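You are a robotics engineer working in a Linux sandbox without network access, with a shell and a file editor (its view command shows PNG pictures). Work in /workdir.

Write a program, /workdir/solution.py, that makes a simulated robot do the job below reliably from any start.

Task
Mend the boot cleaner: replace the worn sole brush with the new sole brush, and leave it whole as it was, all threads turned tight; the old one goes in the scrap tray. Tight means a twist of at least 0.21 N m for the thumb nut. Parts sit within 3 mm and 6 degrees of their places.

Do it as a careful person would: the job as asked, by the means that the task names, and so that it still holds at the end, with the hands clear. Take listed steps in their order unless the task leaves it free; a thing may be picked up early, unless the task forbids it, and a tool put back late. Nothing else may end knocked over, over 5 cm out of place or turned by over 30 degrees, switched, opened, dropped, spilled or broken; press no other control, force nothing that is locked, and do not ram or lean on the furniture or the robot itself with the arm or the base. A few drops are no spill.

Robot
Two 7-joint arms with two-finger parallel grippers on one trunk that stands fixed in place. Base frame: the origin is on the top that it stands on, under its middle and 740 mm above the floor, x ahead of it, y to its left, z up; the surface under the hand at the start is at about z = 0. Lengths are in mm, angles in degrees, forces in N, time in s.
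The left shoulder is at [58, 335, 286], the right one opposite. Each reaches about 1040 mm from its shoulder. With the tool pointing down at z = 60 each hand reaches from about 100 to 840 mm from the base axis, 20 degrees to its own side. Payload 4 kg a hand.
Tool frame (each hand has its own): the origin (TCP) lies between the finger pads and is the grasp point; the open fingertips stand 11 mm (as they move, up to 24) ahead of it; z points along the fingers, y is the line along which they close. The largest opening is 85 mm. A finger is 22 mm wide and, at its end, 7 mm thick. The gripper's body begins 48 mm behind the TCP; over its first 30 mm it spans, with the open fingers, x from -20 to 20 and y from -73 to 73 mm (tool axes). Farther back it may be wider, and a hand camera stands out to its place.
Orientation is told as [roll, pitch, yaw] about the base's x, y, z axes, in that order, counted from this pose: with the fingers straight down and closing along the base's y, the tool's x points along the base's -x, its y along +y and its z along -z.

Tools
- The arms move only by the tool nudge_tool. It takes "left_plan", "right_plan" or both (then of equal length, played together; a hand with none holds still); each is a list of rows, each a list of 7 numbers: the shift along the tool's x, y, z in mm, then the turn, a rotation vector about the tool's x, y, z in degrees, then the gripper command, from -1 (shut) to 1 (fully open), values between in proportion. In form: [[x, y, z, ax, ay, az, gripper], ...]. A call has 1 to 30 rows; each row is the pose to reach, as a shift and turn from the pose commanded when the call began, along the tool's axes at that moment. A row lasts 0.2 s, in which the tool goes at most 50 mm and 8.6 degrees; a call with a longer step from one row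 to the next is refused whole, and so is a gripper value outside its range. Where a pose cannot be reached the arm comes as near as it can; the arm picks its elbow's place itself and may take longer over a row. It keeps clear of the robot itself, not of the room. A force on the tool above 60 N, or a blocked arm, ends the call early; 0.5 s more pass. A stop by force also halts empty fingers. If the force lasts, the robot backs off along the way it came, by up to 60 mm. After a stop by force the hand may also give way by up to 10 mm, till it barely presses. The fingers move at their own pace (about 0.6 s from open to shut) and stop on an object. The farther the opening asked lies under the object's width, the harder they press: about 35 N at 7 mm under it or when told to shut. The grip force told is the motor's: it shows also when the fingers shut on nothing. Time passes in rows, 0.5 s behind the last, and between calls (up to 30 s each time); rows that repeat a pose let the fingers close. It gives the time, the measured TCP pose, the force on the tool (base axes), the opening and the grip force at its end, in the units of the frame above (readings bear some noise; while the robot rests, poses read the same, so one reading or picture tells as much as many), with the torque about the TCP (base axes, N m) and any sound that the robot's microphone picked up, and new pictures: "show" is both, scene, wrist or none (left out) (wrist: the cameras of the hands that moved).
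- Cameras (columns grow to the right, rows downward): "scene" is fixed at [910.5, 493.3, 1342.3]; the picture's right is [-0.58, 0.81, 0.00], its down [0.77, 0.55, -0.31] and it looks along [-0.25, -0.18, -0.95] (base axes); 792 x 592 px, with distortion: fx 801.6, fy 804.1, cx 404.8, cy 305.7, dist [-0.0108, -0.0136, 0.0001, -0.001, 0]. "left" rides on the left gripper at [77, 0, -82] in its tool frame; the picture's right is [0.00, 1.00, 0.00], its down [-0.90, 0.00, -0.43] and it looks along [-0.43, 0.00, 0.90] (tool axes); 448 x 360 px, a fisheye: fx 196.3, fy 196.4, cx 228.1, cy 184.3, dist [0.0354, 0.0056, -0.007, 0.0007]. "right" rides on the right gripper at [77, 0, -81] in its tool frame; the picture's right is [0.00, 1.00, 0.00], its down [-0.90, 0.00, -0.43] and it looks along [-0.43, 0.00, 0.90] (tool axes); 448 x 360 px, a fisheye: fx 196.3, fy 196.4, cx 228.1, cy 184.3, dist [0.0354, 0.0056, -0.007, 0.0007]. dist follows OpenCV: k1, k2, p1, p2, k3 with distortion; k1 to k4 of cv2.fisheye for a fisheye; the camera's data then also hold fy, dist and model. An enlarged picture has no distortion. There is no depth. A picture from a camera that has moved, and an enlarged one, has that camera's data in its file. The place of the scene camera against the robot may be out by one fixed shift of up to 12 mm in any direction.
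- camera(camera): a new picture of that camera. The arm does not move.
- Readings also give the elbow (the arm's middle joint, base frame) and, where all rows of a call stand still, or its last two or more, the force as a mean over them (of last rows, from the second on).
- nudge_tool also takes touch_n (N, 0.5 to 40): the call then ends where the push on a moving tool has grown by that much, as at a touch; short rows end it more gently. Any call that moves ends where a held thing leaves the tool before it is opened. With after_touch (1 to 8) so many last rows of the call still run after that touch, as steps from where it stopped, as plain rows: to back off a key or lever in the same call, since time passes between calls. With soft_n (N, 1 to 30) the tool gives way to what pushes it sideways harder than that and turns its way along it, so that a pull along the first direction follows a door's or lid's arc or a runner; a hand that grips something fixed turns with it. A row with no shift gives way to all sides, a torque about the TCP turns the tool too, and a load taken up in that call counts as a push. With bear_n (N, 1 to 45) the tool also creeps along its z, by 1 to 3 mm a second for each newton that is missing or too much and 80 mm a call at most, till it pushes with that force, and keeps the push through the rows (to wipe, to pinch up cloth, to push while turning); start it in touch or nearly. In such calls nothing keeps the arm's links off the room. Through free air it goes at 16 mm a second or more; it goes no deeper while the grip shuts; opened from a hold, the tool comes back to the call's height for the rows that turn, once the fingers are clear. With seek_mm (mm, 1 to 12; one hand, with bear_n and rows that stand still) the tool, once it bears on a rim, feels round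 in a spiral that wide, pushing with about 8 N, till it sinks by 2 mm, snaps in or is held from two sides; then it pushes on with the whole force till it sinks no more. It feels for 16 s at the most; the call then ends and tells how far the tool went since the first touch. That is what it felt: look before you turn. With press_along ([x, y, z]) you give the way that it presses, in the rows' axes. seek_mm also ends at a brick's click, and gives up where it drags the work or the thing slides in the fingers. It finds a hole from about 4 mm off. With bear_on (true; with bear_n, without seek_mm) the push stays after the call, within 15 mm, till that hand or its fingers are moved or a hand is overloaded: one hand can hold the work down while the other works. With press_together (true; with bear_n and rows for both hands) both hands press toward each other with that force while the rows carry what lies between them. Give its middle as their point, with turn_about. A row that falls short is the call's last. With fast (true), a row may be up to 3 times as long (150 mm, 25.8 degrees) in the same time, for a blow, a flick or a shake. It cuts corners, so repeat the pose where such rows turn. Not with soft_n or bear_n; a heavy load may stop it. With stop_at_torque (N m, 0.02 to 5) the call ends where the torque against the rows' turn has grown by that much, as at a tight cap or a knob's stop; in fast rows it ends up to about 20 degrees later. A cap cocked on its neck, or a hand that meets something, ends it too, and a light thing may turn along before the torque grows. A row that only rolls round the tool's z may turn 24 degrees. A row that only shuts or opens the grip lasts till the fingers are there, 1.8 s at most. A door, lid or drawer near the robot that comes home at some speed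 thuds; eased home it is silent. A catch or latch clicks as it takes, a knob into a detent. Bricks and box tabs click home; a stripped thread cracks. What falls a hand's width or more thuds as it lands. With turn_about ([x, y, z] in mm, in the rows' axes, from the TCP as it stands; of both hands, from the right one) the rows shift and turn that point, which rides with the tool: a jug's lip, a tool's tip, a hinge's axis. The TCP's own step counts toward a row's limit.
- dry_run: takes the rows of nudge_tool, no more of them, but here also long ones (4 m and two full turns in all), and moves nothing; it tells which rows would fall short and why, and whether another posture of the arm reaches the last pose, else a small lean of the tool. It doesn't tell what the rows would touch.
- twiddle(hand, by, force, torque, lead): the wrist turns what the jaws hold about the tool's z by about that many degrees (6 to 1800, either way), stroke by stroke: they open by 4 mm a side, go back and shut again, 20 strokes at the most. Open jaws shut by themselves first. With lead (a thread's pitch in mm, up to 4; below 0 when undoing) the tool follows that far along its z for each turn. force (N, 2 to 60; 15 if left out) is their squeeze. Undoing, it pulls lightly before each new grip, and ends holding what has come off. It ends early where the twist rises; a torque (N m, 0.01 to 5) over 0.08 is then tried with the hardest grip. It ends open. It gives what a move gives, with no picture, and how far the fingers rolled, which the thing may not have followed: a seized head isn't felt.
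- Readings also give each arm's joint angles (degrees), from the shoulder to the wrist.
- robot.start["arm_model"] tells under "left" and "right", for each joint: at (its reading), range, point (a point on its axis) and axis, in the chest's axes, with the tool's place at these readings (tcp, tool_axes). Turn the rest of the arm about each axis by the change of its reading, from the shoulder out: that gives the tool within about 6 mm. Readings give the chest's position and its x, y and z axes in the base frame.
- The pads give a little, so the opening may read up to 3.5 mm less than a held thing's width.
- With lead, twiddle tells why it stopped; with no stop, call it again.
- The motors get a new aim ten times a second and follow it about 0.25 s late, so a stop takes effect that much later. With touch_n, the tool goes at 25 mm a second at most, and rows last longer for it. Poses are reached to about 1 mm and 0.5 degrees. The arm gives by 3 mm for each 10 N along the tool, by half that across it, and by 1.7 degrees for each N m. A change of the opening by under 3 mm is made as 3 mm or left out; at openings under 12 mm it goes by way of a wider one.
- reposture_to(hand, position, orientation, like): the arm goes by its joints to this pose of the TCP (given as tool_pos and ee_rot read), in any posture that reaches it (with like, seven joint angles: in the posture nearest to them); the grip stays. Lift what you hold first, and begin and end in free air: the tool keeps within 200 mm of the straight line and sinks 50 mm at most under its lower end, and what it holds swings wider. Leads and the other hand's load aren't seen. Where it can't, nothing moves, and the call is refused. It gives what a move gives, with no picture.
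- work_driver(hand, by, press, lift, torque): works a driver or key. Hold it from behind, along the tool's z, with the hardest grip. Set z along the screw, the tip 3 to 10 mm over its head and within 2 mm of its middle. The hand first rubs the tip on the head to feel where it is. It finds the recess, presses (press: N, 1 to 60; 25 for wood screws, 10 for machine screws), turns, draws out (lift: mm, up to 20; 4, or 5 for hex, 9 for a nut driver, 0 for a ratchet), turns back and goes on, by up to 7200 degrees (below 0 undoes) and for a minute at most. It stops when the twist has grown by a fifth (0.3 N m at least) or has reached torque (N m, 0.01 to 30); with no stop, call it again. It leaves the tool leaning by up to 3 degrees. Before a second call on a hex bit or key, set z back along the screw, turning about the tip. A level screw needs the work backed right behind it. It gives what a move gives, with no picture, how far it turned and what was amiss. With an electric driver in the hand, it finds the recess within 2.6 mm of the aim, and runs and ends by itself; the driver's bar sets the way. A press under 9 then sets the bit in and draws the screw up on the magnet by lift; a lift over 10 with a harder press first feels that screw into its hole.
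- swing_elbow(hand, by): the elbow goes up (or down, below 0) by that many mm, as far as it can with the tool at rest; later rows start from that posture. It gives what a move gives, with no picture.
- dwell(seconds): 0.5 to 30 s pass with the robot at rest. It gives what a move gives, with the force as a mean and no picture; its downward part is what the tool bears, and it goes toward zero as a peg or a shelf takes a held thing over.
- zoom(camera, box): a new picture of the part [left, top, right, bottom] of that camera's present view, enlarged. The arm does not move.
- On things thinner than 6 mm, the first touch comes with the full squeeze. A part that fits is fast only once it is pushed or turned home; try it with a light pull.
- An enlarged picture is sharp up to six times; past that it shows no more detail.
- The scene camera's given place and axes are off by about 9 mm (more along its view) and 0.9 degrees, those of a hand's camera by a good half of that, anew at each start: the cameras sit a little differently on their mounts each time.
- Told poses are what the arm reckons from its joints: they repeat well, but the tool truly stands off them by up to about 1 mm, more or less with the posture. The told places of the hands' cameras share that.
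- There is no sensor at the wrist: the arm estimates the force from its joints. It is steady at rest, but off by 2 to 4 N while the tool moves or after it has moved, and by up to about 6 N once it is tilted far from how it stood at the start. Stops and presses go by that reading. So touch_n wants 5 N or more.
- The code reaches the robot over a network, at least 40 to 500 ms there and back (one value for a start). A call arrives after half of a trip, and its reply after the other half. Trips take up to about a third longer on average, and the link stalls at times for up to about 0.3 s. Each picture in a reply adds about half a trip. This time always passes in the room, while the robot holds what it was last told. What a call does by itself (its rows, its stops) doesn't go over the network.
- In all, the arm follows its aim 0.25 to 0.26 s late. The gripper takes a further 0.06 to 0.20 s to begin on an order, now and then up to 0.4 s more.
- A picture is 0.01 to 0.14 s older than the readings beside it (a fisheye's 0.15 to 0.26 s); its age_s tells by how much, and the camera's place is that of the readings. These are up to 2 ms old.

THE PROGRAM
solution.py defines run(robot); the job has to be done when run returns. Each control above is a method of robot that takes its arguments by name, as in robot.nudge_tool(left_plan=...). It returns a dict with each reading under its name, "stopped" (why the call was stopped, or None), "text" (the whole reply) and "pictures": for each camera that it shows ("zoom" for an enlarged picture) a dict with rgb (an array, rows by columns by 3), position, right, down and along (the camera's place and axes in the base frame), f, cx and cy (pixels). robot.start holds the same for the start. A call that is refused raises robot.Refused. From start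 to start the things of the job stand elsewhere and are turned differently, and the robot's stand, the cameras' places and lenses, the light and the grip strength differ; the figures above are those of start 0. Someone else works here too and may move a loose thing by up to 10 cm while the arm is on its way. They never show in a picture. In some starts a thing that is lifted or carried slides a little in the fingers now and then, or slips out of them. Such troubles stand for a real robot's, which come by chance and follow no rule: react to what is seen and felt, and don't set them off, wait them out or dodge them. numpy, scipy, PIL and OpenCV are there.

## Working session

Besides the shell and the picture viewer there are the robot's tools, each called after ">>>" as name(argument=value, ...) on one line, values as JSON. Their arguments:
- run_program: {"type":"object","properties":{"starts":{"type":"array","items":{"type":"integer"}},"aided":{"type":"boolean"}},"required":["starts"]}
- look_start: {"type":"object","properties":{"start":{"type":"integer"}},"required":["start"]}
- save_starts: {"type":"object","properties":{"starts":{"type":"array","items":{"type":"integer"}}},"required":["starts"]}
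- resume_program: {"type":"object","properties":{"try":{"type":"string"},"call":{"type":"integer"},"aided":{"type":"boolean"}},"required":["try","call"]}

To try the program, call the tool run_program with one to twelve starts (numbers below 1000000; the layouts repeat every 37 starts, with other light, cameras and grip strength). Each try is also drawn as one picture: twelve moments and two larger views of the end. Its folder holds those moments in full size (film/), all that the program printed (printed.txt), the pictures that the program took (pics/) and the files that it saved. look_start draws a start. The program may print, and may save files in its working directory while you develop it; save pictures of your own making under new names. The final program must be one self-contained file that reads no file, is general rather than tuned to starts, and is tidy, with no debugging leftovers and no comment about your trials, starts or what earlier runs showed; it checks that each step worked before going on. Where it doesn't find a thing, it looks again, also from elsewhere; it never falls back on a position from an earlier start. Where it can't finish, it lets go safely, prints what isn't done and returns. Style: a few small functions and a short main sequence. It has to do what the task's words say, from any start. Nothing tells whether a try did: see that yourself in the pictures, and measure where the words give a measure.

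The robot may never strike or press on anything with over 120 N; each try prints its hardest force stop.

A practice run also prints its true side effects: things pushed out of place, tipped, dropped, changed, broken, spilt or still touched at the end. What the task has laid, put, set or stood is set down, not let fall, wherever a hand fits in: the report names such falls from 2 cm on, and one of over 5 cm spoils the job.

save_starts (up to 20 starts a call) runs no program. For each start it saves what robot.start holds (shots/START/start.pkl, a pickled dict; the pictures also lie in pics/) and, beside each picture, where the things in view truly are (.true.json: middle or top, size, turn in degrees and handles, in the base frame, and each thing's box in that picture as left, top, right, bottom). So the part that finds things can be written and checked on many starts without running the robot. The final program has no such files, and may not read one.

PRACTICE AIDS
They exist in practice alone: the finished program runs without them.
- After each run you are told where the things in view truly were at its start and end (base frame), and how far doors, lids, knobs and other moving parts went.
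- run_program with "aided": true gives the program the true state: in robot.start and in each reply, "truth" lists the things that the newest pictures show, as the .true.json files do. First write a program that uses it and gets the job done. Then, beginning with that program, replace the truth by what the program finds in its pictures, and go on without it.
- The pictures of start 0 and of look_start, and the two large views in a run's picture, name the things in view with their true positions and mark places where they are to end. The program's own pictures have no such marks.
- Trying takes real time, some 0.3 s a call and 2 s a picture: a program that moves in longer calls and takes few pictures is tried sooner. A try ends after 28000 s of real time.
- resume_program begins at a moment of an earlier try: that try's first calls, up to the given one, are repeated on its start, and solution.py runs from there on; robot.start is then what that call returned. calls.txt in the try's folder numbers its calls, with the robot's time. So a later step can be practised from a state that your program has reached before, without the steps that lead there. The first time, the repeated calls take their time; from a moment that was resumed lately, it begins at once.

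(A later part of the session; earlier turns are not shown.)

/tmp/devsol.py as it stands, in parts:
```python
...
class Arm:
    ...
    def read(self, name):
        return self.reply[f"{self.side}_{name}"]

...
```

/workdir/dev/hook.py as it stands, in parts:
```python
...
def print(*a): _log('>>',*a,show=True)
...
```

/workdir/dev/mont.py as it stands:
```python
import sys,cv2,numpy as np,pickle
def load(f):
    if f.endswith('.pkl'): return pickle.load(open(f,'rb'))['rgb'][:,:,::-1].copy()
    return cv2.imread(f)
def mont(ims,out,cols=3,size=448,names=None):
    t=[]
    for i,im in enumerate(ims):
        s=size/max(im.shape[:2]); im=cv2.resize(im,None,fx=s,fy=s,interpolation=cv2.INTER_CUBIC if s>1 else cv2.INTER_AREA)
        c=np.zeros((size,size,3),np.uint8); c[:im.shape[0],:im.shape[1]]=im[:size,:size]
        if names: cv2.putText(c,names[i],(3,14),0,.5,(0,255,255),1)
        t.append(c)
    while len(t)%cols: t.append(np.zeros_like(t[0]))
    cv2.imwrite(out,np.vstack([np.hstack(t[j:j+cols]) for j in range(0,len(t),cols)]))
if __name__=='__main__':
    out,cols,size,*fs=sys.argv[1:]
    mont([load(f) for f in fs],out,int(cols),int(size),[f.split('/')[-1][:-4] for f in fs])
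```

```bash
cd /workdir && sed -n 278,332p src/f_job.py; bash dev/lg.sh 041_start82 203 216 500; cat dev/lg.sh dev/why.sh dev/ed.py dev/build.py
```

```text
        return best

    def free_spot(self, part, teams, otherwise=None):
        if (spot := self.roomiest(part, teams, otherwise)) is None:
            raise Unfinished(f"there is no room to put the {part.name} down")
        return spot

    def reserve(self, part):
        part.spot = self.free_spot(part, [[self.plan(part, None, [arm])[:2]] for arm in self.arms])

    # ------------------------------------------------------------ handling

    def clear_height(self, part, T):
        """How far a part at T has to rise to be free of the posts or the tray's rim."""
        if apart(T, self.base.pose) < POST_X + 20:
            return POST_TOP + 12 - T[2, 3]
        return 40 if apart(T, self.tray.pose) < 60 else 15

    def grasp(self, part, hand):
        """Feels its way down to the hand pose and shuts the fingers on the part."""
        arm, endwise = self.arm, abs(hand[:3, 1] @ part.pose[:3, 2]) > 0.7
        width = part.shape.height if endwise else part.shape.width
        arm.opening = min(width + (14 if len(self.snags) % 2 else 24), 85)
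        self.snags.append(hand)
        self.travel(raised(hand, 10))
        if arm.feel(hand):
            raise Setback(f"the fingers met something on their way to the {part.name}")
        self.snags = []
        arm.set_opening(width - 16)
        if abs(arm.read("opening") - width + 0.5) > (12 if part.astray else 4.5):
            raise Setback(f"the fingers missed the {part.name}")
        arm.load, arm.hold, arm.baulked = part, inv(hand) @ part.pose, False
        arm.origin = None if part.seated else part.pose

    def pick(self, part, grip):
        """Measures the part, grips it and lifts it clear."""
        arm, seated = self.arm, part.seated
        arm.opening = min(part.shape.width + 24, 85)
        self.locate(self.base if seated else part, raised(part.pose @ grip, 130 if part.shape.length > 100 else 70))
        hand, rise = levelled(part.pose) @ grip, self.clear_height(part, part.pose)
        if not seated and np.isinf(arm.strain(hand)):
            raise Setback(f"the {part.name} has moved out of the {arm.side} hand's reach")
        self.grasp(part, hand)
        if not seated and not self.measure_hold(lifted=False):
            arm.load = None
            raise Setback(f"the {part.name} is not held as planned")
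        if arm.feel(raised(hand, 8), 7 if part.shape is NUT else 12, pace=2) or arm.feel(raised(hand, rise), 12):
            arm.feel(hand, 12)
            arm.load, part.pose, part.seated = None, hand @ inv(grip), seated
            raise Setback(f"the {part.name} does not come free")

    def ease_in(self, hand, gap, attempt):
        """Works the load past the edge that holds it a gap above the hand pose, more widely at each attempt."""
        arm = self.arm
        if arm.load.shape is SIDE_BRUSH and gap < 10:
 #203 l 12 t622.7 p[274.4 203. 55.5] r[-0.3 -0.3 -90.4] F[-0.3 0.4 -0.5] Tz0.0 o49.9/32.5 q3,7 32,-73 
 hold change [0. 0. 0. 0. 0. -0.] now [-15. 0. -25. -180. 0. 0.]
 #204 l 2 t623.9 p[274.5 202.9 55.6] r[-0.3 -0.3 -90.4] F[-0.2 0.3 -0.6] Tz-0.01 o49.9/32.9 q3,7 32,-73 
 #205 l 1 {6.0} t625.6 p[274.4 203. 32.5] r[-0.3 -0.3 -90.3] F[0.4 0.1 -0.9] Tz0.03 o49.9/32.4 q3,7 22,-66 
 #206 l 12 {6.0} t627.7 p[274.5 202.9 27.6] r[-0.1 -0.1 -90. ] F[0. -0.7 0.5] Tz-0.01 o49.9/33.0 q3,7 19,-64 ['STOP6 touch']
 lowered worn sole brush off [2.1 1.3 -0.1 -0.1 -0.1 -0. ]
 #207 l 1 t628.9 p[274.6 202.8 27.6] r[-0.1 -0.1 -90. ] F[0.2 -0.6 0.9] Tz-0.01 o68.5/0.0 q3,7 19,-64 
 #208 l 1 {15} t631.0 p[274. 203. 57.7] r[-0.1 -0.1 -89.9] F[-0.6 0.7 0. ] Tz-0.05 o68.5/0.0 q3,7 33,-74 
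 #209 l 7 t633.4 p[275.8 205. 343.2] r[-0.3 -0.2 -89.9] F[-0.1 0.4 -0.8] Tz0.06 o68.5/0.1 q3,7 45,-135 
 #210 l 19 t637.2 p[412.6 321.5 477.7] r[-0.6 0.5 -174.2] F[-0.7 1.9 1. ] Tz-0.01 o68.5/0.1 q3,7 80,-38 ['the left upper arm leant on something, up to 71 N', 'hardest press of base, trunk or arm so far: 71 N', 'stops so far: 1', 'STOP14 the arm was blocked (upper arm on something outside)']
>> the left arm did not get where it was sent; trying again
 #211 l 1 t638.2 p[412.7 322.7 478. ] r[-0.7 0.5 -174.4] F[-0.7 0.4 0.6] Tz0.06 o68.5/0.1 q3,7 80,-38 ['the left upper arm leant on something, up to 7 N', 'hardest press of base, trunk or arm so far: 71 N', 'stops so far: 1']
 #212 l 1 {15} t639.2 p[413.1 323.7 479.7] r[-0.6 0.5 -174.1] F[-0.6 0.1 0.6] Tz0.11 o68.5/0.1 q3,7 80,-38 ['the left upper arm leant on something, up to 17 N', 'hardest press of base, trunk or arm so far: 71 N', 'stops so far: 1']
move worn sole brush scrap tray
 #213 l 1 t640.2 p[413.1 323.7 479.7] r[-0.6 0.5 -174.1] F[-0.6 0.2 0.7] Tz0.1 o68.5/0.0 q3,7 80,-38 ['the left upper arm leant on something, up to 18 N', 'hardest press of base, trunk or arm so far: 71 N', 'stops so far: 1']
 #214 l 8 t642.8 p[388.7 331.6 662.9] r[0. 39.8 179.7] F[-1. -2. -0.6] Tz0.38 o68.5/0.1 q3,7 28,-32 ['the left upper arm leant on something, up to 38 N', 'hardest press of base, trunk or arm so far: 71 N', 'stops so far: 1']
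 #215 r 6 t644.8 p[417.4 -329.7 481.9] r[-0.2 0. -179.8] F[-1.2 0.4 0.5] Tz-0.01 o68.5/0.0 q3,7 2,1 ['hardest press of base, trunk or arm so far: 71 N', 'stops so far: 1']
locate scrap tray
 #216 r 19 t649.4 p[224.3 -515.7 180. ] r[0. -0.6 89.4] F[0.7 1.5 1.9] Tz0.03 o68.5/0.1 q3,7 26,-39 ['hardest press of base, trunk or arm so far: 71 N', 'stops so far: 1']
#!/bin/bash
# lg.sh run from to : log lines between calls
awk -v a=$2 -v b=$3 '/^  #/{n=substr($1,2)+0} n>=a&&n<=b' /workdir/runs/$1/log.txt | grep -v '^  #[0-9]* zoom' | sed -e "s/'touch_n': //; s/The call was stopped//; s/  */ /g; s/\[ /[/g" | cut -c1-${4:-170}
#!/bin/bash
# why.sh run pattern before after [width]
grep -m1 -B$3 -A$4 "$2" /workdir/runs/$1/log.txt | grep -v "zoom" | sed -e "s/'touch_n': //; s/  */ /g; s/\[ /[/g; s/q3,7 /q/; s/'bear_n': 10, //" | cut -c1-${5:-250}
def sub(f,a,b):
    s=open('/workdir/src/'+f).read(); assert s.count(a)==1,(f,a,s.count(a)); open('/workdir/src/'+f,'w').write(s.replace(a,b))
def swap(f,start,end,new):
    s=open('/workdir/src/'+f).read(); assert s.count(start)==1,(f,start); i=s.index(start); j=s.index(end,i) if end else len(s)
    open('/workdir/src/'+f,'w').write(s[:i]+new+s[j:])
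"""build.py [final] [stop=N] [at=N] [tape files...] [extra=file]"""
import sys,glob,os
src=''.join(open(f).read().rstrip('\n')+'\n\n' for f in sorted(glob.glob(os.environ.get('SRC','/workdir/src')+'/[a-z]_*.py'))).rstrip('\n')+'\n'
def dev(args=[]):
    o=dict(a.split('=') for a in args if '=' in a)
    return src+f"\n_STOP={o.get('stop',99999)};_AT={o.get('at',0)};_TAPES={['/workdir/runs/'+a+'/tape.pkl' for a in args if '=' not in a]}\n"+(open(o['extra']).read() if 'extra' in o else '')+open('/workdir/dev/hook.py').read()
if __name__=='__main__':
    open('/workdir/solution.py','w').write(src if 'final' in sys.argv else dev(sys.argv[1:]))
```

```bash
cd /workdir && ls runs | tail -40; grep -l "leant on" runs/*/*.txt | head -40; cat src/a_geometry.py src/b_shapes.py
```

```text
038_start81
038_start83
038_start87
038_start88
039_start38
039_start39
039_start41
039_start43
039_start44
039_start45
039_start46
039_start49
039_start50
039_start54
039_start87
039_start88
040_start40
040_start42
040_start47
040_start48
040_start51
040_start52
040_start53
040_start56
040_start57
040_start63
040_start64
040_start65
041_start66
041_start67
041_start68
041_start69
041_start70
041_start71
041_start72
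041_start73
041_start75
041_start77
041_start79
041_start82
runs/012_start18/log.txt
runs/025_start16/log.txt
runs/028_start2/log.txt
runs/038_start88/log.txt
runs/039_start39/log.txt
runs/039_start45/log.txt
runs/041_start82/log.txt
"""Mends the boot cleaner: takes it apart, swaps the sole brush and builds it up again.

Poses are 4x4 matrices in the base frame, in mm. A hand's pose has its origin at the TCP, z up
the wrist, y along the fingers' travel and the camera on its -x side. A part's pose has its
origin in the middle of its underside.
"""
from contextlib import suppress
from functools import partial
from itertools import product

import cv2
import numpy as np
from numpy.linalg import inv, norm
from scipy import ndimage
from scipy.optimize import least_squares, minimize
from scipy.spatial.transform import Rotation


class Unfinished(Exception):
    """The job cannot go on."""


class Setback(Unfinished):
    """A step failed in a way that another attempt may mend."""


# ---------------------------------------------------------------- poses

def pose(x=0.0, y=0.0, z=0.0, yaw=0.0, pitch=0.0, roll=0.0):
    T = np.eye(4)
    T[:3, :3] = Rotation.from_euler("xyz", [roll, pitch, yaw], degrees=True).as_matrix()
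    T[:3, 3] = x, y, z
    return T


def step(d):
    """The pose of a shift and a rotation vector in degrees."""
    T = pose(*d[:3])
    T[:3, :3] = Rotation.from_rotvec(d[3:], degrees=True).as_matrix()
    return T


def step_between(A, B):
    D = inv(A) @ B
    return np.r_[D[:3, 3], Rotation.from_matrix(D[:3, :3]).as_rotvec(degrees=True)]


def apply(T, points):
    return np.asarray(points, float) @ T[:3, :3].T + T[:3, 3]


def wrap(angle):
    return (angle + 180) % 360 - 180


def bearing(v):
    return np.degrees(np.arctan2(v[1], v[0]))


def yaw_of(T):
    return bearing(T[:2, 0])


def tilt_of(T):
    return np.degrees(np.arccos(np.clip(T[2, 2], -1, 1)))


def raised(T, dz):
    return pose(z=dz) @ T


def at_height(T, z):
    return raised(T, z - T[2, 3])


def levelled(T):
    return pose(*T[:3, 3], yaw_of(T))


def apart(A, B):
    return norm(A[:2, 3] - B[:2, 3])


def grid(*axes):
    return np.stack(np.meshgrid(*axes, indexing="ij"), -1).reshape(-1, len(axes))


def span(reach, pitch):
    return np.arange(-int(reach / pitch), int(reach / pitch) + 1) * pitch


def square(reach, pitch):
    return grid(span(reach, pitch), span(reach, pitch))


# ---------------------------------------------------------------- the parts' shapes

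class Outline:
    """The rim of an upright prism with round corners, as points with outward normals.

    cue names the colour in which the inside stands out from what lies round it.
    """

    def __init__(self, length, width, radius, bottom, top, cue, x=0.0, count=80):
        t = (np.arange(count) + 0.5) / count
        a, b, arc = length / 2 - radius, width / 2 - radius, np.pi / 2 * radius
        ends = np.cumsum([0] + [2 * b, arc, 2 * a, arc] * 2)
        knots = np.repeat([[a, -b], [a, b], [-a, b], [-a, -b], [a, -b]], 2, axis=0)[1:]
        angle = np.interp(t * ends[-1], ends, np.repeat(np.arange(5), 2)[:-1] * np.pi / 2)
        self.normals = np.c_[np.cos(angle), np.sin(angle), 0 * t]
        core = [np.interp(t * ends[-1], ends, knots[:, k]) for k in (0, 1)]
        self.points = np.c_[core[0] + x, core[1], 0 * t + top] + radius * self.normals
        self.drop, self.cue = top - bottom, cue

    def silhouette(self, eye):
        """The rim seen from eye (part frame): the bottom one where the side shows."""
        facing = ((eye[..., None, :] - self.points) * self.normals).sum(-1) > 0
        return self.points - facing[..., None] * [0, 0, self.drop]


def block(length, width, bottom, top, x=0.0, y=0.0):
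    return np.array([[x - length / 2, y - width / 2, bottom], [x + length / 2, y + width / 2, top]])


def disc(radius, bottom, top):
    return np.concatenate([apply(pose(yaw=yaw), grid([radius], [0], [bottom, top])) for yaw in range(0, 360, 20)])


def underside(blocks, T, pitch=15):
    """Points spread over the faces that look down when the blocks stand at T."""
    points = []
    for box in blocks:
        lattice = grid(*(np.linspace(a, b, 2 + int((b - a) / pitch)) for a, b in box.T))
        below = lattice - T[2, :3]
        points.append(lattice[((below < box[0] - 0.2) | (below > box[1] + 0.2)).any(1)])
    return apply(T, np.concatenate(points))


def lowest(blocks, T):
    return min(apply(T, grid(*box.T))[:, 2].min() for box in blocks)


def hand_blocks(opening):
    """The room that a hand takes: fingers, links, body, camera and wrist."""
    tip = np.interp(opening, [30, 50, 72, 85], [24, 21, 16, 11])
    jaws = [part for side in (1, -1) for part in (
        block(22, 10, -tip, 40, y=side * (opening / 2 + 5)),
        block(38, 28, 30 - tip, 80, y=side * (opening / 2 + 14)))]
    return jaws + [block(70, 80, 60, 150), block(130, 110, 150, 300)]


CAMERA, PAD = block(40, 50, 68, 110, x=-77), 14.0


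class Shape:
    """What a thing looks like (outlines), the room it takes (blocks) and how it is gripped."""

    def __init__(self, outlines, blocks, symmetry=180, width=0.0, grip_height=0.0, grip_shifts=(0,)):
        self.outlines, self.blocks, self.width = outlines, blocks, width
        self.turns = [pose(yaw=yaw) for yaw in range(0, 360, symmetry)]
        self.symmetry, self.round = symmetry, symmetry < 90
        self.grips = [pose(yaw=yaw) @ pose(x, 0, grip_height)
                      for x in grip_shifts for yaw in range(0, 360, min(symmetry, 180))]
        bounds = np.array([np.min(blocks, axis=(0, 1)), np.max(blocks, axis=(0, 1))])
        (self.length, _, self.height), self.corners = np.ptp(bounds, axis=0), grid(*bounds.T)
        self.core = np.array([bounds[:, 0].mean(), 0, grip_height - PAD])

    def yaws(self, reach, pitch):
        return [pose(yaw=yaw) for yaw in span(0 if self.round else reach, pitch)]


POST_X, POST_TOP, THREAD_START, THREAD_END, LEAD = 100.0, 123.0, 117.0, 109.0, 1.25
BASE = Shape([Outline(270, 140, 20, 10.8, 10.8, "green", count=160)],
             [block(262, 132, 0, 14), block(8, 8, 14, POST_TOP, POST_X), block(8, 8, 14, POST_TOP, -POST_X)])
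TRAY = Shape([Outline(220, 110, 10, 0, 30, "red")], [block(214, 104, 0, 30)])
NEW_BRUSH, WORN_BRUSH = (
    Shape([Outline(170.2, 50.2, 0.5, 0, 15.6, cue, count=320)], [block(170, 50, 0, 16), block(130, 46, 16, 41)],
          width=50, grip_height=25, grip_shifts=(15, 26)) for cue in ("warm", "any"))
FRAME = Shape([Outline(244.3, 72.3, 0.5, 4, 4, "any", count=160), Outline(142, 44.6, 0.5, 3, 4, "any"),
               Outline(9, 9, 4.5, 4, 4, "any", POST_X, 20), Outline(9, 9, 4.5, 4, 4, "any", -POST_X, 20)],
              [block(244, 72, 0, 4), block(122, 6, 4, 24, y=34), block(122, 6, 4, 24, y=-34)],
              width=72, grip_height=25, grip_shifts=(0, 25))
SIDE_BRUSH = Shape([Outline(29.5, 49.4, 1, 1, 75, "warm"), Outline(9.8, 9.8, 4.9, 75, 75, "dark", count=24)],
                   [block(30, 50, 0, 75), block(25, 46, 32, 72, x=27.5)], 360, width=50, grip_height=66)
NUT = Shape([Outline(28.7, 28.7, 14.35, 5.7, 16, "warm", count=60),
             Outline(9.5, 9.5, 4.75, 16.3, 16.3, "dark", count=24)],
            [block(26, 26, 5.7, 16), block(14, 14, 0, 5.7)], 30, width=30, grip_height=27)

# The small parts' convex pieces, and the ways in which they may come to rest: their axis' tilt and the turn about it.
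PIECES = {NUT: [disc(14.7, 5.7, 16), disc(7, 0, 5.7)],
          SIDE_BRUSH: [grid(*block(30, 50, 0, 75).T), grid(*block(24, 42, 37, 72, x=27).T)]}
RESTS = {NUT: [(0, 0), (90, 0), (179, 0)],
         SIDE_BRUSH: [(0, 0), (56, 0), (90, 0), (90, 90), (90, 180), (90, 270), (179, 180)]}


class Thing:
    """A thing on the table or, while it is seated, on the cleaner's base."""

    def __init__(self, name, shape, base=None, seat=None, seated=False):
        self.name, self.shape, self.base, self.seat, self.seated = name, shape, base, seat, seated
        self.loose_pose, self.spot, self.astray = None, None, False

    @property
    def pose(self):
        return self.base.pose @ self.seat if self.seated and self.base.pose is not None else self.loose_pose

    @pose.setter
    def pose(self, T):
        self.loose_pose, self.seated = T, False

    @property
    def solids(self):
        return [] if self.pose is None else [(self.pose, box) for box in self.shape.blocks]


def leaning(part, middle, toward, lean):
    """A hand with its pads round the level pose middle, leaning toward a bearing, its tips above the part's foot."""
    hand = pose(*middle[:3, 3], toward, lean) @ pose(z=PAD, yaw=yaw_of(middle) - toward)
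    tips = lowest(hand_blocks(part.shape.width) + hand_blocks(part.shape.width + 24), hand)
    return raised(hand, max(0, lowest(part.shape.blocks, part.pose) + 2 - tips))
```

```bash
cd /workdir && for r in 012_start18 025_start16 028_start2 038_start88 039_start39 039_start45; do echo == $r; bash dev/why.sh $r "leant on" 2 0 330; done; ls runs/041_start82 runs/041_start82/film; grep -n "^ *2[01][0-9]\b" runs/041_start82/calls.txt | cut -c1-200 | sed -n 8,16p
```

```text
== 012_start18
place worn sole brush scrap tray
locate scrap tray
 #183 l 20 t537.6 p[151.2 -309.2 325.6] r[0.1 -0.1 89. ] F[5. 1.6 1.7] Tz0.0 o50.0/40.4 q-3,9 ['left hand out of reach, approached as far as the arm can: row 16 (row 16: the arm would meet the other arm; short by 7.0 mm and 0.0 degrees)', 'the right upper arm leant on something, up to 6 N']
== 025_start16
 #228 r 2 t658.6 p[200.7 266.4 339.3] r[-0.1 -0.1 12.2] F[-1. 0.5 0.2] Tz0.3 o48.3/0.0 q9,118 ['stops so far: 1']
 #229 r 21 t663.6 p[458.3 -201.7 448.5] r[0. 0.1 -135.7] F[-0.1 -0.4 -0.1] Tz0.06 o48.3/0.1 q44,38 ['stops so far: 1']
 #230 r 12 t666.8 p[392.7 -323. 659.2] r[0.8 39.7 -179.1] F[-1. 0. -0.3] Tz0.09 o48.3/0.0 q22,-20 ['the right upper arm leant on something, up to 29 N', 'stops so far: 1']
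== 028_start2
 #377 r 6 t1016.4 p[438.5 208.7 75.4] r[1.1 -44.7 -45.7] F[2.2 -0.3 -2.7] Tz-0.31 o68.0/0.0 q-0,63 
 #378 r 7 t1018.6 p[438.7 208.4 79.6] r[1.1 -44.8 -45.7] F[1.7 -1.6 -2.1] Tz-0.35 o74.0/0.0 q-0,63 
 #379 r 2 {6.0} t1021.1 p[438.5 208.5 33.5] r[1. -44.8 -45.7] F[0.4 -1.8 -1.5] Tz-0.27 o74.0/0.0 q-0,61 ['the right upper arm leant on something, up to 12 N']
== 038_start88
 hold change [0. 0. 0. -0. -0. 0.] now [7.6 8.1 -34.9 -3.5 -18.7 21.3]
 #268 l 5 t769.8 p[730.5 126.1 85.4] r[-21.1 18.5 86.9] F[1.6 0.7 -1.5] Tz-0.02 o40.1/34.0 q-2,99 
 #269 l 1 {6.0} t772.4 p[730.4 125.5 55.5] r[-21. 18.5 86.9] F[2. 1.1 -2.3] Tz-0.16 o40.1/33.7 q-3,100 ['the left wrist leant on something, up to 7 N', 'STOP1 touch']
== 039_start39
 #51 l 19 t164.8 p[630.5 113.6 142.8] r[0.1 -0.2 33.1] F[0. 0.4 -0.5] Tz0.13 o43.7/0.2 q-39,107 
 #52 l 19 t169.9 p[630.6 114. 143.7] r[0.1 0. -74.7] F[-1. -0.2 0.7] Tz0.32 o29.2/33.4 q37,-108 
 #53 l 19 t174.8 p[630.9 114.1 144.5] r[0. -0.4 33. ] F[1.5 -0.4 1.1] Tz0.21 o44.3/0.1 q-33,110 ['the right upper arm leant on something, up to 26 N']
== 039_start45
 #235 r 19 t661.6 p[389.9 -332.2 661.8] r[-0.3 39.9 179.9] F[-1.8 2. 1.1] Tz-0.31 o67.9/0.1 q10,-6 
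 #236 l 6 t664.6 p[420. 330.5 481.3] r[-0.2 0.3 -180. ] F[-2. 0.5 -1.4] Tz-0.1 o67.9/0.1 q98,-18 
 #237 l 10 t667.0 p[457.7 332.7 464.5] r[-0.6 0.3 -179.2] F[-1.8 1.4 -1. ] Tz0.04 o67.9/0.1 q107,-19 ['the left upper arm leant on something, up to 33 N', 'stops so far: 1', 'STOP5 the arm was blocked (upper arm on something outside)']
runs/041_start82:
calls.txt
film
film.png
log.txt
pics
printed.txt
solution.py
tape.pkl

runs/041_start82/film:
00_0s.png
01_38s.png
02_91s.png
03_142s.png
04_209s.png
05_300s.png
06_423s.png
07_587s.png
08_811s.png
09_951s.png
10_1112s.png
11_1275s.png
207:207 628.9 s nudge_tool
208:208 631.0 s nudge_tool
209:209 633.4 s nudge_tool
210:210 637.2 s nudge_tool
211:211 638.2 s nudge_tool
212:212 639.2 s nudge_tool
213:213 640.2 s nudge_tool
214:214 642.8 s nudge_tool
215:215 644.8 s nudge_tool
```

```bash
cd /workdir && cat dev/replay.py | head -70; cat dev/hook.py | head -120
```

```text
"""exec me; replay(run_dir) runs the present source on a recorded tape."""
import sys,pickle,glob,time
sys.path.insert(0,'/workdir/dev')
from mont import mont
import build
open('/tmp/devsol.py','w').write(build.dev())
exec(compile(build.dev(),'/tmp/devsol.py','exec'))
def tape_of(d): return pickle.load(open(f'/workdir/runs/{d}/tape.pkl','rb'))
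def replay(d,upto=None):
    _LOG.clear(); _FITS.clear(); run(None,tape_of(d)[:upto]); return _J[0]
def draw(view,items,solids=[],k=1.5):
    im=cv2.resize(view.lens['rgb'][:,:,::-1].copy(),None,fx=k,fy=k,interpolation=cv2.INTER_CUBIC)
    for shape,T in items:
        for o in shape.outlines:
            P=apply(T,o.silhouette(apply(inv(T),view.pose[:3,3]))); h=hidden(view.pose[:3,3],P,solids+view.solids+[(T,b) for b in shape.blocks])
            for u,hh in zip(view.project(P),h):
                if np.abs(u).max()<5000: cv2.circle(im,tuple(np.round(((u+.5)*k-.5)*16).astype(int)),20,(255,120,0) if hh else (255,0,255),-1,cv2.LINE_AA,4)
    return im
def show_fits(sel,out='/tmp/m.png',cols=4,size=448):
    ims,names=[],[]
    for n,views,shape,T,R,solids,share in _FITS:
        if sel(n,_NAMES[id(shape)]):
            for v in views: ims.append(draw(v,[(shape,R)],solids)); names.append(f'#{n} {_NAMES[id(shape)]} {share:.2f}')
    mont(ims,out,cols,size,names)
def chart(job):
    im=np.zeros((*CELLS,3),np.uint8); im[job.table.bare]=(150,150,150); im[job.table.tall]=(0,0,200)
    im[relief(job.solids())>0]=(0,160,0)
    im[relief([(t.spot,b) for t in job.things if t.spot is not None for b in t.shape.blocks])>0]=(0,220,255)
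    return im[::-1,::-1].copy()

# ======== development hooks ========
import pickle as _pk, os as _os, sys as _sys, time as _time, traceback as _tb, glob as _glob
np.set_printoptions(precision=1, suppress=True, linewidth=220)
_LOG=[]; _LIVE=[True]
def _log(*a,show=False):
    s=' '.join(map(str,a)); _LOG.append(s)
    if show and _LIVE[0]: _print(s)
_print=print
def print(*a): _log('>>',*a,show=True)
def _brief(T): return np.r_[T[:3,3],yaw_of(T),Rotation.from_matrix(T[:3,:3]).as_euler('xyz',degrees=True)[[1,0]]]
def _pack(r):
    r=dict(r); r['pictures']={k:{**p,'rgb':cv2.imencode('.png',p['rgb'])[1]} for k,p in (r.get('pictures') or {}).items()}; return r
def _unpack(r):
    r=dict(r); r['pictures']={k:{**p,'rgb':cv2.imdecode(p['rgb'],1)} for k,p in r['pictures'].items()}; return r
def _short(x):
    import re
    x=re.sub(r'stopped in row (\d+) \(\w+ hand\): ',r'STOP\1 ',x); x=re.sub('the force on the tool changed by as much as was asked.*','touch',x)
    return x.replace('; the commanded pose is now the measured one','').replace(' tool went since the first touch','')[:400]
class _End(BaseException): pass
class _Robot:
    def __init__(s,robot,tape):
        s.robot,s.tape,s.rec=robot,tape,[]; s.Refused=robot.Refused if robot else RuntimeError
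        s.start=_unpack(tape[0][2]) if tape else robot.start; s.rec.append(('start',{},_pack(s.start))); s.last=s.start; s.truth=[]
        _LIVE[0]=not tape
    def __getattr__(s,name):
        def f(**kw):
            n=len(s.rec)
            if n<len(s.tape):
                if s.tape[n][0]!=name: _log('TAPE MISMATCH',n,name,s.tape[n][0],show=True); raise _End()
                r=_unpack(s.tape[n][2]); s.rec.append(s.tape[n])
            else:
                if s.robot is None or n>_STOP: raise _End()
                _LIVE[0]=True
                r=getattr(s.robot,name)(**kw); s.rec.append((name,kw,_pack(r)))
            s.last=r if 'time' in r else s.last; s.truth=r.get('truth') or s.truth
            side=kw.get('hand') or ('left' if 'left_plan' in kw else 'right' if 'right_plan' in kw else None)
            if side:
                g=lambda k:np.array(r[f'{side}_{k}']); q=g('joint angles')
                extra=[_short(x) for x in r['text'].split('\n') if not x.startswith(('left_','right_','chest','time')) and 'joints allow' not in x]
                opt={k:v for k,v in kw.items() if 'plan' not in k and k!='hand'}
                _log(f"  #{n} {side[0]} {name if name!='nudge_tool' else len(kw[side+'_plan'])} {opt or ''} t{r['time']} p{g('tool_pos')} r{g('ee_rot')} F{g('ft_force')} Tz{g('torque')[2]} o{g('opening')}/{g('grip_force')} q3,7 {q[2]:.0f},{q[6]:.0f}",extra or '')
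            else: _log(f'  #{n} {name} {kw}')
            return r
        return f
_FITS=[]
def _wrap(cls,name,fmt):
    old=getattr(cls,name)
    def f(self,*a,**k):
        _log(f'{name}',fmt(self,*a,**k) if fmt else ''); return old(self,*a,**k)
    f.__name__=name; setattr(cls,name,f)
for _n in ('pick','place','move','take_off','put_on','recover','track_down','fetch','turn_up','sits','locate','hand_over','find'):
    if hasattr(Job,_n): _wrap(Job,_n,lambda s,*a,**k:' '.join(x.name for x in a if isinstance(x,Thing)))
_NAMES={id(v):k for k,v in list(globals().items()) if isinstance(v,Shape)}
_refine=refine
def refine(views,shape,T,freedom,solids,*a,**k):
    R,share=_refine(views,shape,T,freedom,solids,*a,**k); n=len(_R[0].rec)-1
    _FITS.append((n,[views],shape,T,R,solids,share))
    _log(f'    fit#{n} {_NAMES[id(shape)]} {_brief(R)} share {share:.2f}'); return R,share
_calibrate=calibrate
def calibrate(*a):
    m,T,e=_calibrate(*a); _log('    calib',np.round(step_between(np.eye(4),m),2).tolist(),_brief(T),f'{e:.2f}'); return m,T,e
_mh=Job.measure_hold
def _measure_hold(s,*a,**k):
    h=s.arm.hold; r=_mh(s,*a,**k); _log('    hold change',step_between(np.eye(4),s.arm.hold@inv(h)),'now',_brief(s.arm.hold)); return r
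Job.measure_hold=_measure_hold
_lo=Job.lower
def _lower(s,hand,*a):
    r=_lo(s,hand,*a); _log('    lowered',s.arm.load.name,'off',step_between(hand,s.arm.pose)); return r
Job.lower=_lower
_rp=resting_pose
def resting_pose(views,shape,place,solids):
    T,o=_rp(views,shape,place,solids); _STRAYS.append((views,shape,place,solids,T,o))
    _log('    rest',apply(T,shape.corners.mean(0)),'tilt',round(tilt_of(T)),'yaw',round(yaw_of(T)),'xz',T[2,0].round(1),f'overlap {o:.2f}','| true',[(x['centre'],x.get('tilt'),x['yaw']) for x in _R[0].truth if x['name']==('thumb nut' if shape is NUT else 'side brush') and norm(np.array(x['centre'][:2])-place[:2])<70]); return T,o
_STRAYS=[]
_R=[None]; _J=[None]; _init=Job.__init__
def _ji(s,r): _init(s,r); _J[0]=s
Job.__init__=_ji
_run=run
def run(robot,tape=None):
    if tape is None:
        tape=[]
        if robot.start['time']>0:
            for f in _TAPES:
                t=_pk.load(open(f,'rb'))
                k=[i for i,x in enumerate(t) if abs(x[2].get('time',0)-robot.start['time'])<.3 and np.allclose(x[2]['left_tool_pos']+x[2]['right_tool_pos'],robot.start['left_tool_pos']+robot.start['right_tool_pos'],atol=1.5)]
                if k: tape=t[:(_AT if _AT else k[0])+1]; break
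            else: _print('no tape'); return
    r=_R[0]=_Robot(robot,tape); t0=_time.process_time()
    try: _run(r)
    except _End: pass
    except Exception: _log(_tb.format_exc(),show=True)
    finally:
        _log(f'calls {len(r.rec)-1} time {r.last["time"]} cpu {_time.process_time()-t0:.0f}',show=True)
        if robot is not None:
            _pk.dump(r.rec,open('tape.pkl','wb')); open('log.txt','w').write('\n'.join(_LOG)+'\n')
```

```bash
cd /workdir && cat > /tmp/el.py <<'E'
import pickle,numpy as np
np.set_printoptions(precision=0,suppress=True,linewidth=200)
for d,side,ns in [('041_start82','left',range(205,215)),('039_start45','left',range(233,241)),('039_start39','right',range(49,56)),('025_start16','right',range(227,232)),('028_start2','right',range(377,381))]:
    t=pickle.load(open(f'runs/{d}/tape.pkl','rb'))
    print(d)
    for n in ns:
        r=t[n][2]
        if side+'_elbow' in r: print(n,t[n][0],np.array(r[side+'_tool_pos']),np.array(r[side+'_elbow']),np.array(r[side+'_joint angles']),'LEANT' if 'leant' in r['text'] else '')
E
python3 /tmp/el.py; python3 - <<'E'
import sys; sys.path.insert(0,'/workdir/dev')
import cv2,pickle
from mont import mont
ims=[];names=[]
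for d in ['041_start82','039_start45','039_start39','025_start16']:
    t=pickle.load(open(f'/workdir/runs/{d}/tape.pkl','rb'))
    ims.append(cv2.imdecode(t[0][2]['pictures']['scene']['rgb'],1)[:,:,::-1].copy()); names.append(d)
mont(ims,'/tmp/m.png',2,700,names)
E
```

```text
041_start82
205 nudge_tool [274. 203.  32.] [212. 181. 649.] [ 46.  30.  22. 143. -52.  14. -66.] 
206 nudge_tool [274. 203.  28.] [219. 181. 646.] [ 45.  31.  19. 144. -54.  12. -64.] 
207 nudge_tool [275. 203.  28.] [219. 181. 646.] [ 45.  31.  19. 144. -54.  12. -64.] 
208 nudge_tool [274. 203.  58.] [171. 180. 663.] [ 56.  26.  33. 142. -43.  21. -74.] 
209 nudge_tool [276. 205. 343.] [ 63. 432. 694.] [  88.  -15.   45.  108.   10.   82. -135.] 
210 nudge_tool [413. 322. 478.] [170. 479. 664.] [123. -27.  80.  70.  30. 112. -38.] LEANT
211 nudge_tool [413. 323. 478.] [170. 479. 664.] [123. -27.  80.  70.  30. 113. -38.] LEANT
212 nudge_tool [413. 324. 480.] [170. 479. 664.] [123. -27.  80.  69.  30. 113. -38.] LEANT
213 nudge_tool [413. 324. 480.] [170. 479. 664.] [123. -27.  80.  69.  30. 113. -38.] LEANT
214 nudge_tool [389. 332. 663.] [ 53. 499. 671.] [ 86. -24.  28.  64.  46. 105. -32.] LEANT
039_start45
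234 nudge_tool [390. 330. 660.] [ 25. 482. 677.] [ 75. -22.  26.  65.  39. 101. -29.] 
235 nudge_tool [390. 330. 660.] [ 25. 482. 677.] [ 75. -22.  26.  65.  39. 101. -29.] 
236 nudge_tool [420. 330. 481.] [138. 427. 688.] [123. -18.  98.  68.  19. 108. -18.] 
237 nudge_tool [458. 333. 464.] [174. 430. 679.] [134. -22. 107.  65.  23. 107. -19.] LEANT
238 reposture_to [458. 333. 465.] [152. 337. 696.] [ -1.  13.  -1.  63.   0. 104.  -0.] 
239 nudge_tool [ 265. -200.  197.] [221.  98. 598.] [ 56.  42. -24.  68.  17.  73.   3.] 
240 nudge_tool [ 232. -221.  183.] [211.  79. 588.] [ 60.  44. -25.  67.  18.  72.   3.] 
039_start39
49 nudge_tool [ 390. -329.  659.] [ -17. -435.  686.] [ 51. -18.  21.  65.  25.  95. -19.] 
50 nudge_tool [ 390. -329.  659.] [ -16. -435.  686.] [ 51. -18.  21.  65.  25.  95. -19.] 
51 nudge_tool [ 390. -329.  659.] [ -17. -435.  686.] [ 51. -18.  21.  65.  25.  95. -19.] 
52 nudge_tool [ 390. -329.  659.] [ -16. -435.  686.] [ 51. -18.  21.  65.  25.  95. -19.] 
53 nudge_tool [ 391. -329.  659.] [ -13. -437.  686.] [ 53. -18.  22.  65.  26.  95. -19.] LEANT
54 nudge_tool [ 391. -328.  659.] [ -13. -437.  686.] [ 53. -18.  22.  65.  26.  95. -19.] LEANT
55 nudge_tool [ 391. -328.  659.] [ -13. -437.  686.] [ 53. -18.  22.  65.  26.  95. -19.] LEANT
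025_start16
228 nudge_tool [201. 266. 339.] [125. -29. 573.] [ 79.  47.   9.  29.  -6. 104. 118.] 
229 nudge_tool [ 458. -202.  448.] [ 155. -242.  686.] [ 46.  17.  44.  64. -12. 103.  38.] 
230 nudge_tool [ 393. -323.  659.] [  -9. -437.  687.] [ 55. -18.  22.  64.  26.  95. -20.] LEANT
231 nudge_tool [ 394. -323.  658.] [  -9. -437.  687.] [ 55. -18.  22.  65.  26.  95. -20.] LEANT
028_start2
377 nudge_tool [438. 209.  75.] [193.  64. 350.] [ 72.  81.  -0.  19.  40. 100.  63.] 
378 nudge_tool [439. 208.  80.] [193.  63. 353.] [ 72.  81.  -0.  19.  40. 101.  63.] 
379 nudge_tool [438. 208.  34.] [194.  67. 323.] [72. 85. -0. 18. 40. 98. 61.] LEANT
380 nudge_tool [438. 208.  35.] [194.  67. 324.] [72. 85. -0. 18. 40. 98. 61.] LEANT
```

View /tmp/m.png

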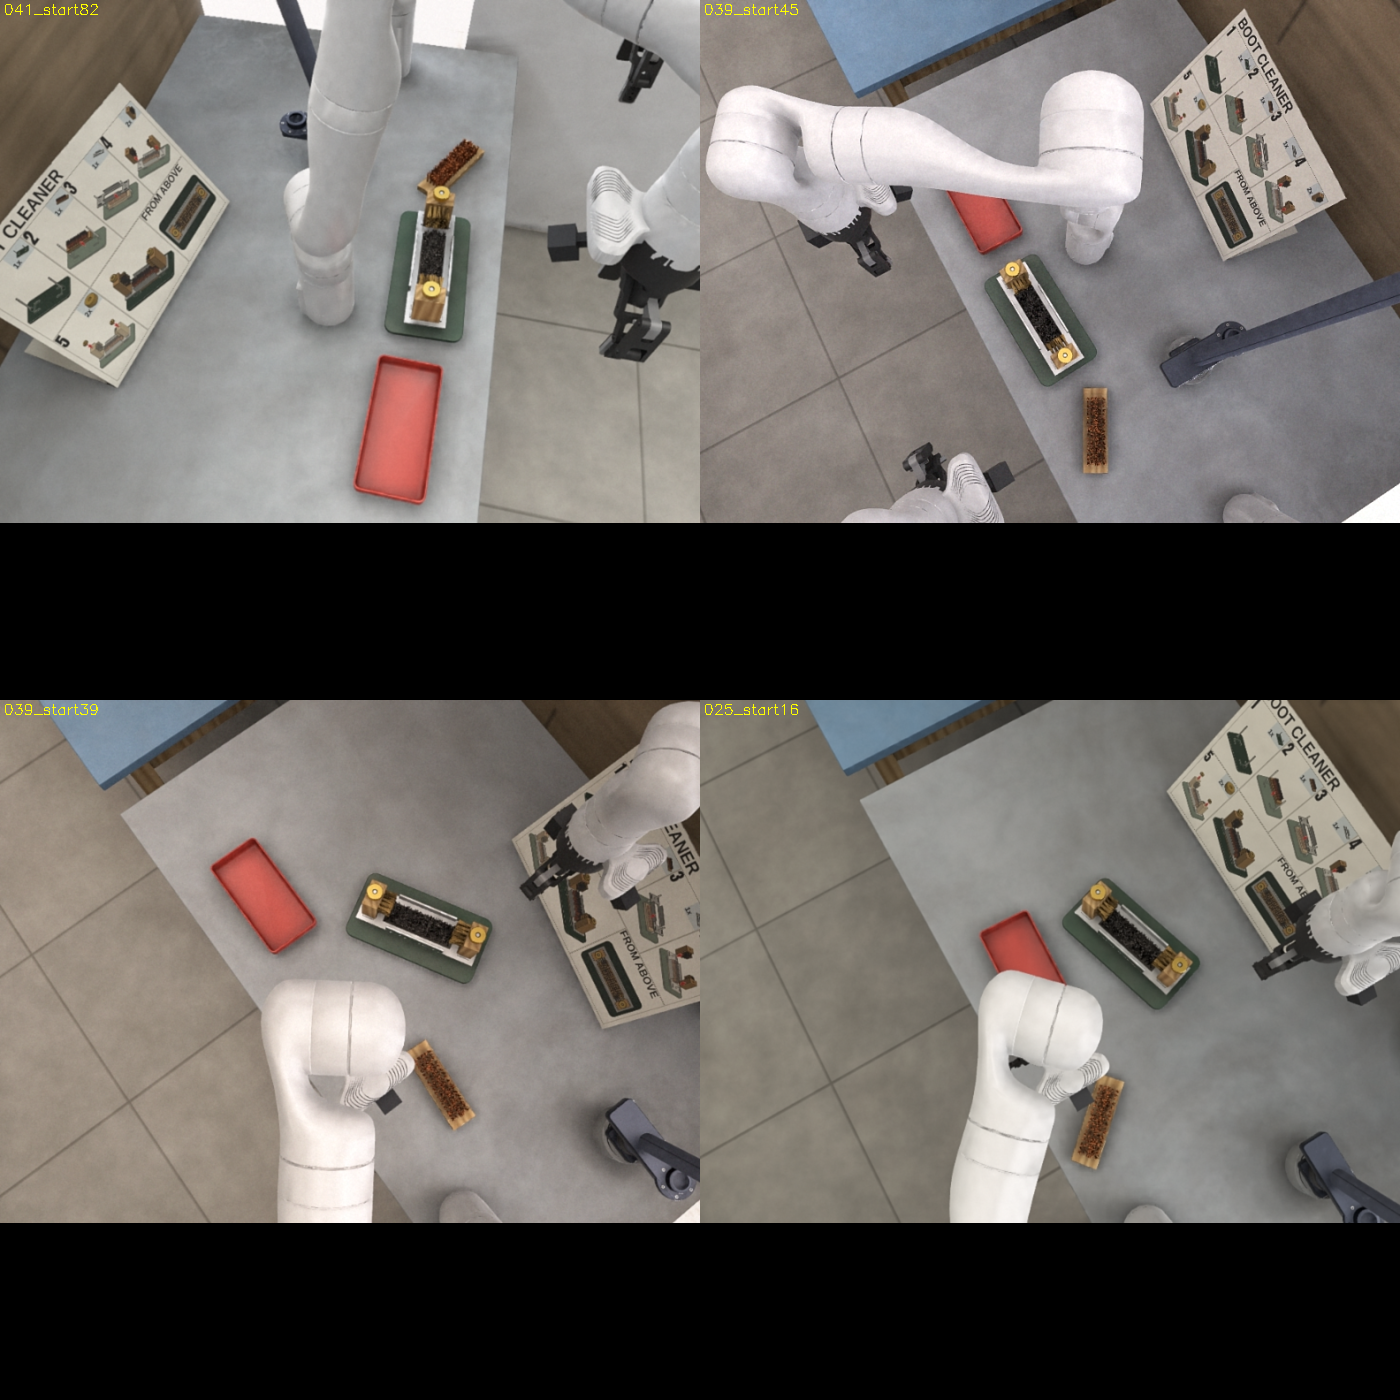

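```bash
cd /workdir && cat src/c_vision.py | sed -n 95,210p; cat > /tmp/sh.py <<'E'
import glob,re,collections
import numpy as np
res=collections.defaultdict(list)
for f in sorted(glob.glob('runs/04[01]*/log.txt')+glob.glob('runs/039*/log.txt')):
    L=open(f).read().split('\n'); ctx=''
    for i,l in enumerate(L):
        if l.startswith(('pick','place')): ctx=l.split()[0]
        if 'hold change' in l:
            j=i-1; s=[]
            while 'fit#' in L[j]: s.append(float(L[j].split()[-1])); name=L[j].split()[1]; j-=1
            if s: res[ctx,name].append((max(s),f.split('/')[1],L[i-1].split()[0]))
for k,v in res.items():
    v.sort(); print(k,len(v),np.percentile([x[0] for x in v],[5,25,50]).round(2),[(a,b[-2:],c[3:]) for a,b,c in v if a<0.62][:26])
E
python3 /tmp/sh.py
```

```text
    whether it lies on an end; and how many points were in sight on the sides and on the ends.
    """
    eye, found, in_sight = view.pose[:3, 3], [], 0
    solids = solids + view.solids + [(T, box) for box in shape.blocks]
    for outline in shape.outlines:
        local = outline.silhouette(apply(inv(T), eye))
        rim, out = apply(T, local), outline.normals @ T[:3, :3].T
        pixel = view.project(rim)
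        along = view.project(rim + 0.1 * np.cross(out, T[:3, 2])) - pixel
        along /= norm(along, axis=1, keepdims=True) + 1e-12
        across = along[:, ::-1] * [1, -1]
        across *= np.sign(((view.project(rim + 0.1 * out) - pixel) * across).sum(1))[:, None]
        grain = ((rim - eye) @ view.pose[:3, 2]) / view.lens["f"]
        half = max(2.5, reach / max(np.median(grain), 0.05))
        offsets = span(half + 1.5, 0.5)
        lines = pixel[:, None] + offsets[:, None] * across[:, None]
        profile = np.mean([view.sample(lines + k * along[:, None]) for k in (-1.5, 0, 1.5)], axis=0)
        gain = contrast(profile[:, :-4], profile[:, 4:], outline.cue)
        offsets = offsets[2:-2]
        peaks = (gain[:, 1:-1] >= gain[:, :-2]) & (gain[:, 1:-1] > gain[:, 2:])
        i = 1 + (peaks * gain[:, 1:-1] * np.exp(-0.5 * (offsets[1:-1] / half) ** 2)).argmax(1)
        a, b, c = (gain[np.arange(len(i)), i + k] for k in (-1, 0, 1))
        offset = offsets[i] + 0.25 * (c - a) / np.maximum(2 * b - a - c, 1e-6)
        seen = np.isfinite(profile).all((1, 2)) & ~hidden(eye, rim, solids)
        good = seen & (b > FULL_CONTRAST / 4) & (b >= a) & (b >= c)
        on_end = np.abs(outline.normals[:, 0]) > 0.7
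        in_sight += np.bincount(on_end[seen], minlength=2)
        found.append(np.c_[local, pixel + offset[:, None] * across, across, grain, on_end][good])
    return np.concatenate(found), in_sight


def misfit(view, T, edges):
    """How many pixels each edge lies off the outline."""
    return ((view.project(apply(T, edges[:, :3])) - edges[:, 3:5]) * edges[:, 5:7]).sum(1)


FLAT = np.array([30, 30, 0, 0, 0, 20])
LEVEL = np.array([30, 30, 10, 0, 0, 20])
HELD = np.array([30, 30, 10, 0, 10, 20])
FREE = np.array([30, 30, 10, 10, 10, 20])


def refine(view, shape, T, freedom, solids):
    """Fits the outlines to the view's edges; gives the pose and the lesser share of sides or ends that match."""
    freedom = freedom * [1, 1, 1, 1, 1, not shape.round]
    for reach in (3, 1.5, 0.8):
        edges, in_sight = find_edges(view, shape, T, reach, solids)
        if len(edges) < 15:
            return T, 0.0
        fit = least_squares(lambda d: np.r_[misfit(view, T @ step(d * freedom), edges), d], np.zeros(6),
                            loss="cauchy", f_scale=max(0.7, reach), max_nfev=25)
        T = T @ step(fit.x * freedom)
    grain, on_end = edges[:, 7:].T
    close = np.bincount(on_end > 0, np.abs(fit.fun[:-6]) < np.maximum(1.0, 0.6 / grain), minlength=2)
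    return T, (close / np.maximum(in_sight, [10, 20])).min()


def calibrate(views, T, solids):
    """Fits the mount's error and the base's pose to views of the base from several hand poses."""
    mount, spread = inv(views[0].told) @ views[0].pose, np.array([5, 5, 5, 1, 1, 1])

    def place(x):
        for view in views:
            view.pose = view.told @ mount @ step(x[:6] * spread)
        return T @ step(x[6:] * FLAT)
    own = [refine(v, BASE, best_match(v, BASE, T, square(24, 3), BASE.yaws(4, 2), 3)[0], FREE, solids)[0]
           for v in views]
    edges = [find_edges(view, BASE, fitted, 1, solids)[0] for view, fitted in zip(views, own)]

    def errors(x):
        base = place(x)
        return np.concatenate([misfit(v, base, e) * e[:, 7] for v, e in zip(views, edges)] + [x])
    x = least_squares(errors, np.zeros(12), loss="soft_l1", f_scale=0.5).x
    return mount @ step(x[:6] * spread), place(x), np.median(np.abs(errors(x)))


def stain(view, points, solids):
    """Which of a raster of points are in sight, and which of these show the yellow of wood or brass."""
    red, green, blue = np.moveaxis(view.sample(view.project(points)), -1, 0)
    yellow = np.minimum(red, green) - blue
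    seen = np.isfinite(yellow) & ~hidden(view.pose[:3, 3], points, solids + view.solids)
    return seen, seen & (yellow > np.percentile(np.r_[yellow[seen], 0], 25) + 0.18) & (yellow > red - green - 0.04)


def climb(score, place, start):
    """The best of the poses place(x) near x = start, and its score."""
    options = {"initial_simplex": start + 10 * np.eye(len(start) + 1, len(start)), "xatol": 0.5, "fatol": 0.005}
    fit = minimize(lambda x: -score(place(x)), start, method="Nelder-Mead", options=options)
    return place(fit.x), -fit.fun


def resting_pose(views, shape, place, solids):
    """The way of resting near the place whose silhouette best covers the yellow in the views, and its overlap."""
    grain, middle = shape.length / 36, pose(*shape.corners.mean(0))
    side = span(2.4 * shape.length, grain)
    points = (grid(side, side, [0]) + place).reshape(len(side), -1, 3)
    seen, yellow = map(np.array, zip(*(stain(view, points, solids) for view in views)))
    dab = cv2.getStructuringElement(cv2.MORPH_ELLIPSE, (9, 9))[None]
    yellow = seen & ndimage.binary_opening(ndimage.binary_closing(yellow, dab), dab)

    def lay(tilt, spin, x):
        T = pose(*place[:2] + x[:2], 0, 2 * x[2], tilt) @ pose(yaw=spin) @ inv(middle)
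        return raised(T, place[2] - apply(T, np.concatenate(PIECES[shape]))[:, 2].min())

    def overlap(T):
        cover = np.zeros(seen.shape, np.uint8)
        for (view, layer), piece in product(zip(views, cover), PIECES[shape]):
            eye, rays = view.pose[:3, 3] - place, apply(T, piece) - view.pose[:3, 3]
            cells = ((eye - rays * eye[2] / rays[:, 2:])[:, 1::-1] - side[0]) / grain
            cv2.fillConvexPoly(layer, cv2.convexHull(np.int32(16 * cells).copy()), 1, shift=4)
        doubt = 1 + 0.15 * np.count_nonzero(cover & ~seen)
        return np.count_nonzero(cover & yellow) / (np.count_nonzero(cover & seen | yellow) + doubt)
    starts = product(RESTS[shape], grid([0], [0], range(0, 180, 20)))
    flat = max((climb(overlap, partial(lay, *rest), start) for rest, start in starts), key=lambda fit: fit[1])
    propped = climb(overlap, lambda d: flat[0] @ middle @ step(d) @ inv(middle), np.zeros(6))
    return propped if propped[1] > flat[1] + 0.03 else flat
('place', 'NUT') 130 [0.82 0.9  0.95] [(0.61, '47', '#421')]
('place', 'SIDE_BRUSH') 134 [0.61 0.73 0.79] [(0.41, '66', '#142'), (0.55, '51', '#299'), (0.56, '45', '#308'), (0.6, '41', '#310'), (0.6, '44', '#296'), (0.61, '39', '#328'), (0.61, '46', '#299'), (0.61, '52', '#315'), (0.61, '53', '#340'), (0.61, '64', '#292')]
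('place', 'FRAME') 67 [0.83 0.9  0.95] []
('pick', 'NEW_BRUSH') 24 [0.95 1.   1.  ] []
('place', 'NEW_BRUSH') 44 [0.96 1.   1.  ] []
('pick', 'FRAME') 23 [0.6  0.8  0.94] [(0.54, '70', '#232'), (0.59, '72', '#242')]
('pick', 'SIDE_BRUSH') 60 [0.24 0.57 0.79] [(0.19, '82', '#490'), (0.21, '82', '#430'), (0.21, '82', '#450'), (0.24, '82', '#390'), (0.24, '82', '#400'), (0.24, '82', '#410'), (0.24, '82', '#440'), (0.26, '82', '#420'), (0.31, '82', '#460'), (0.35, '82', '#480'), (0.37, '82', '#470'), (0.48, '72', '#310'), (0.5, '72', '#267'), (0.53, '72', '#279'), (0.55, '72', '#320'), (0.58, '71', '#287')]
('pick', 'NUT') 43 [0.88 0.92 0.95] []
```

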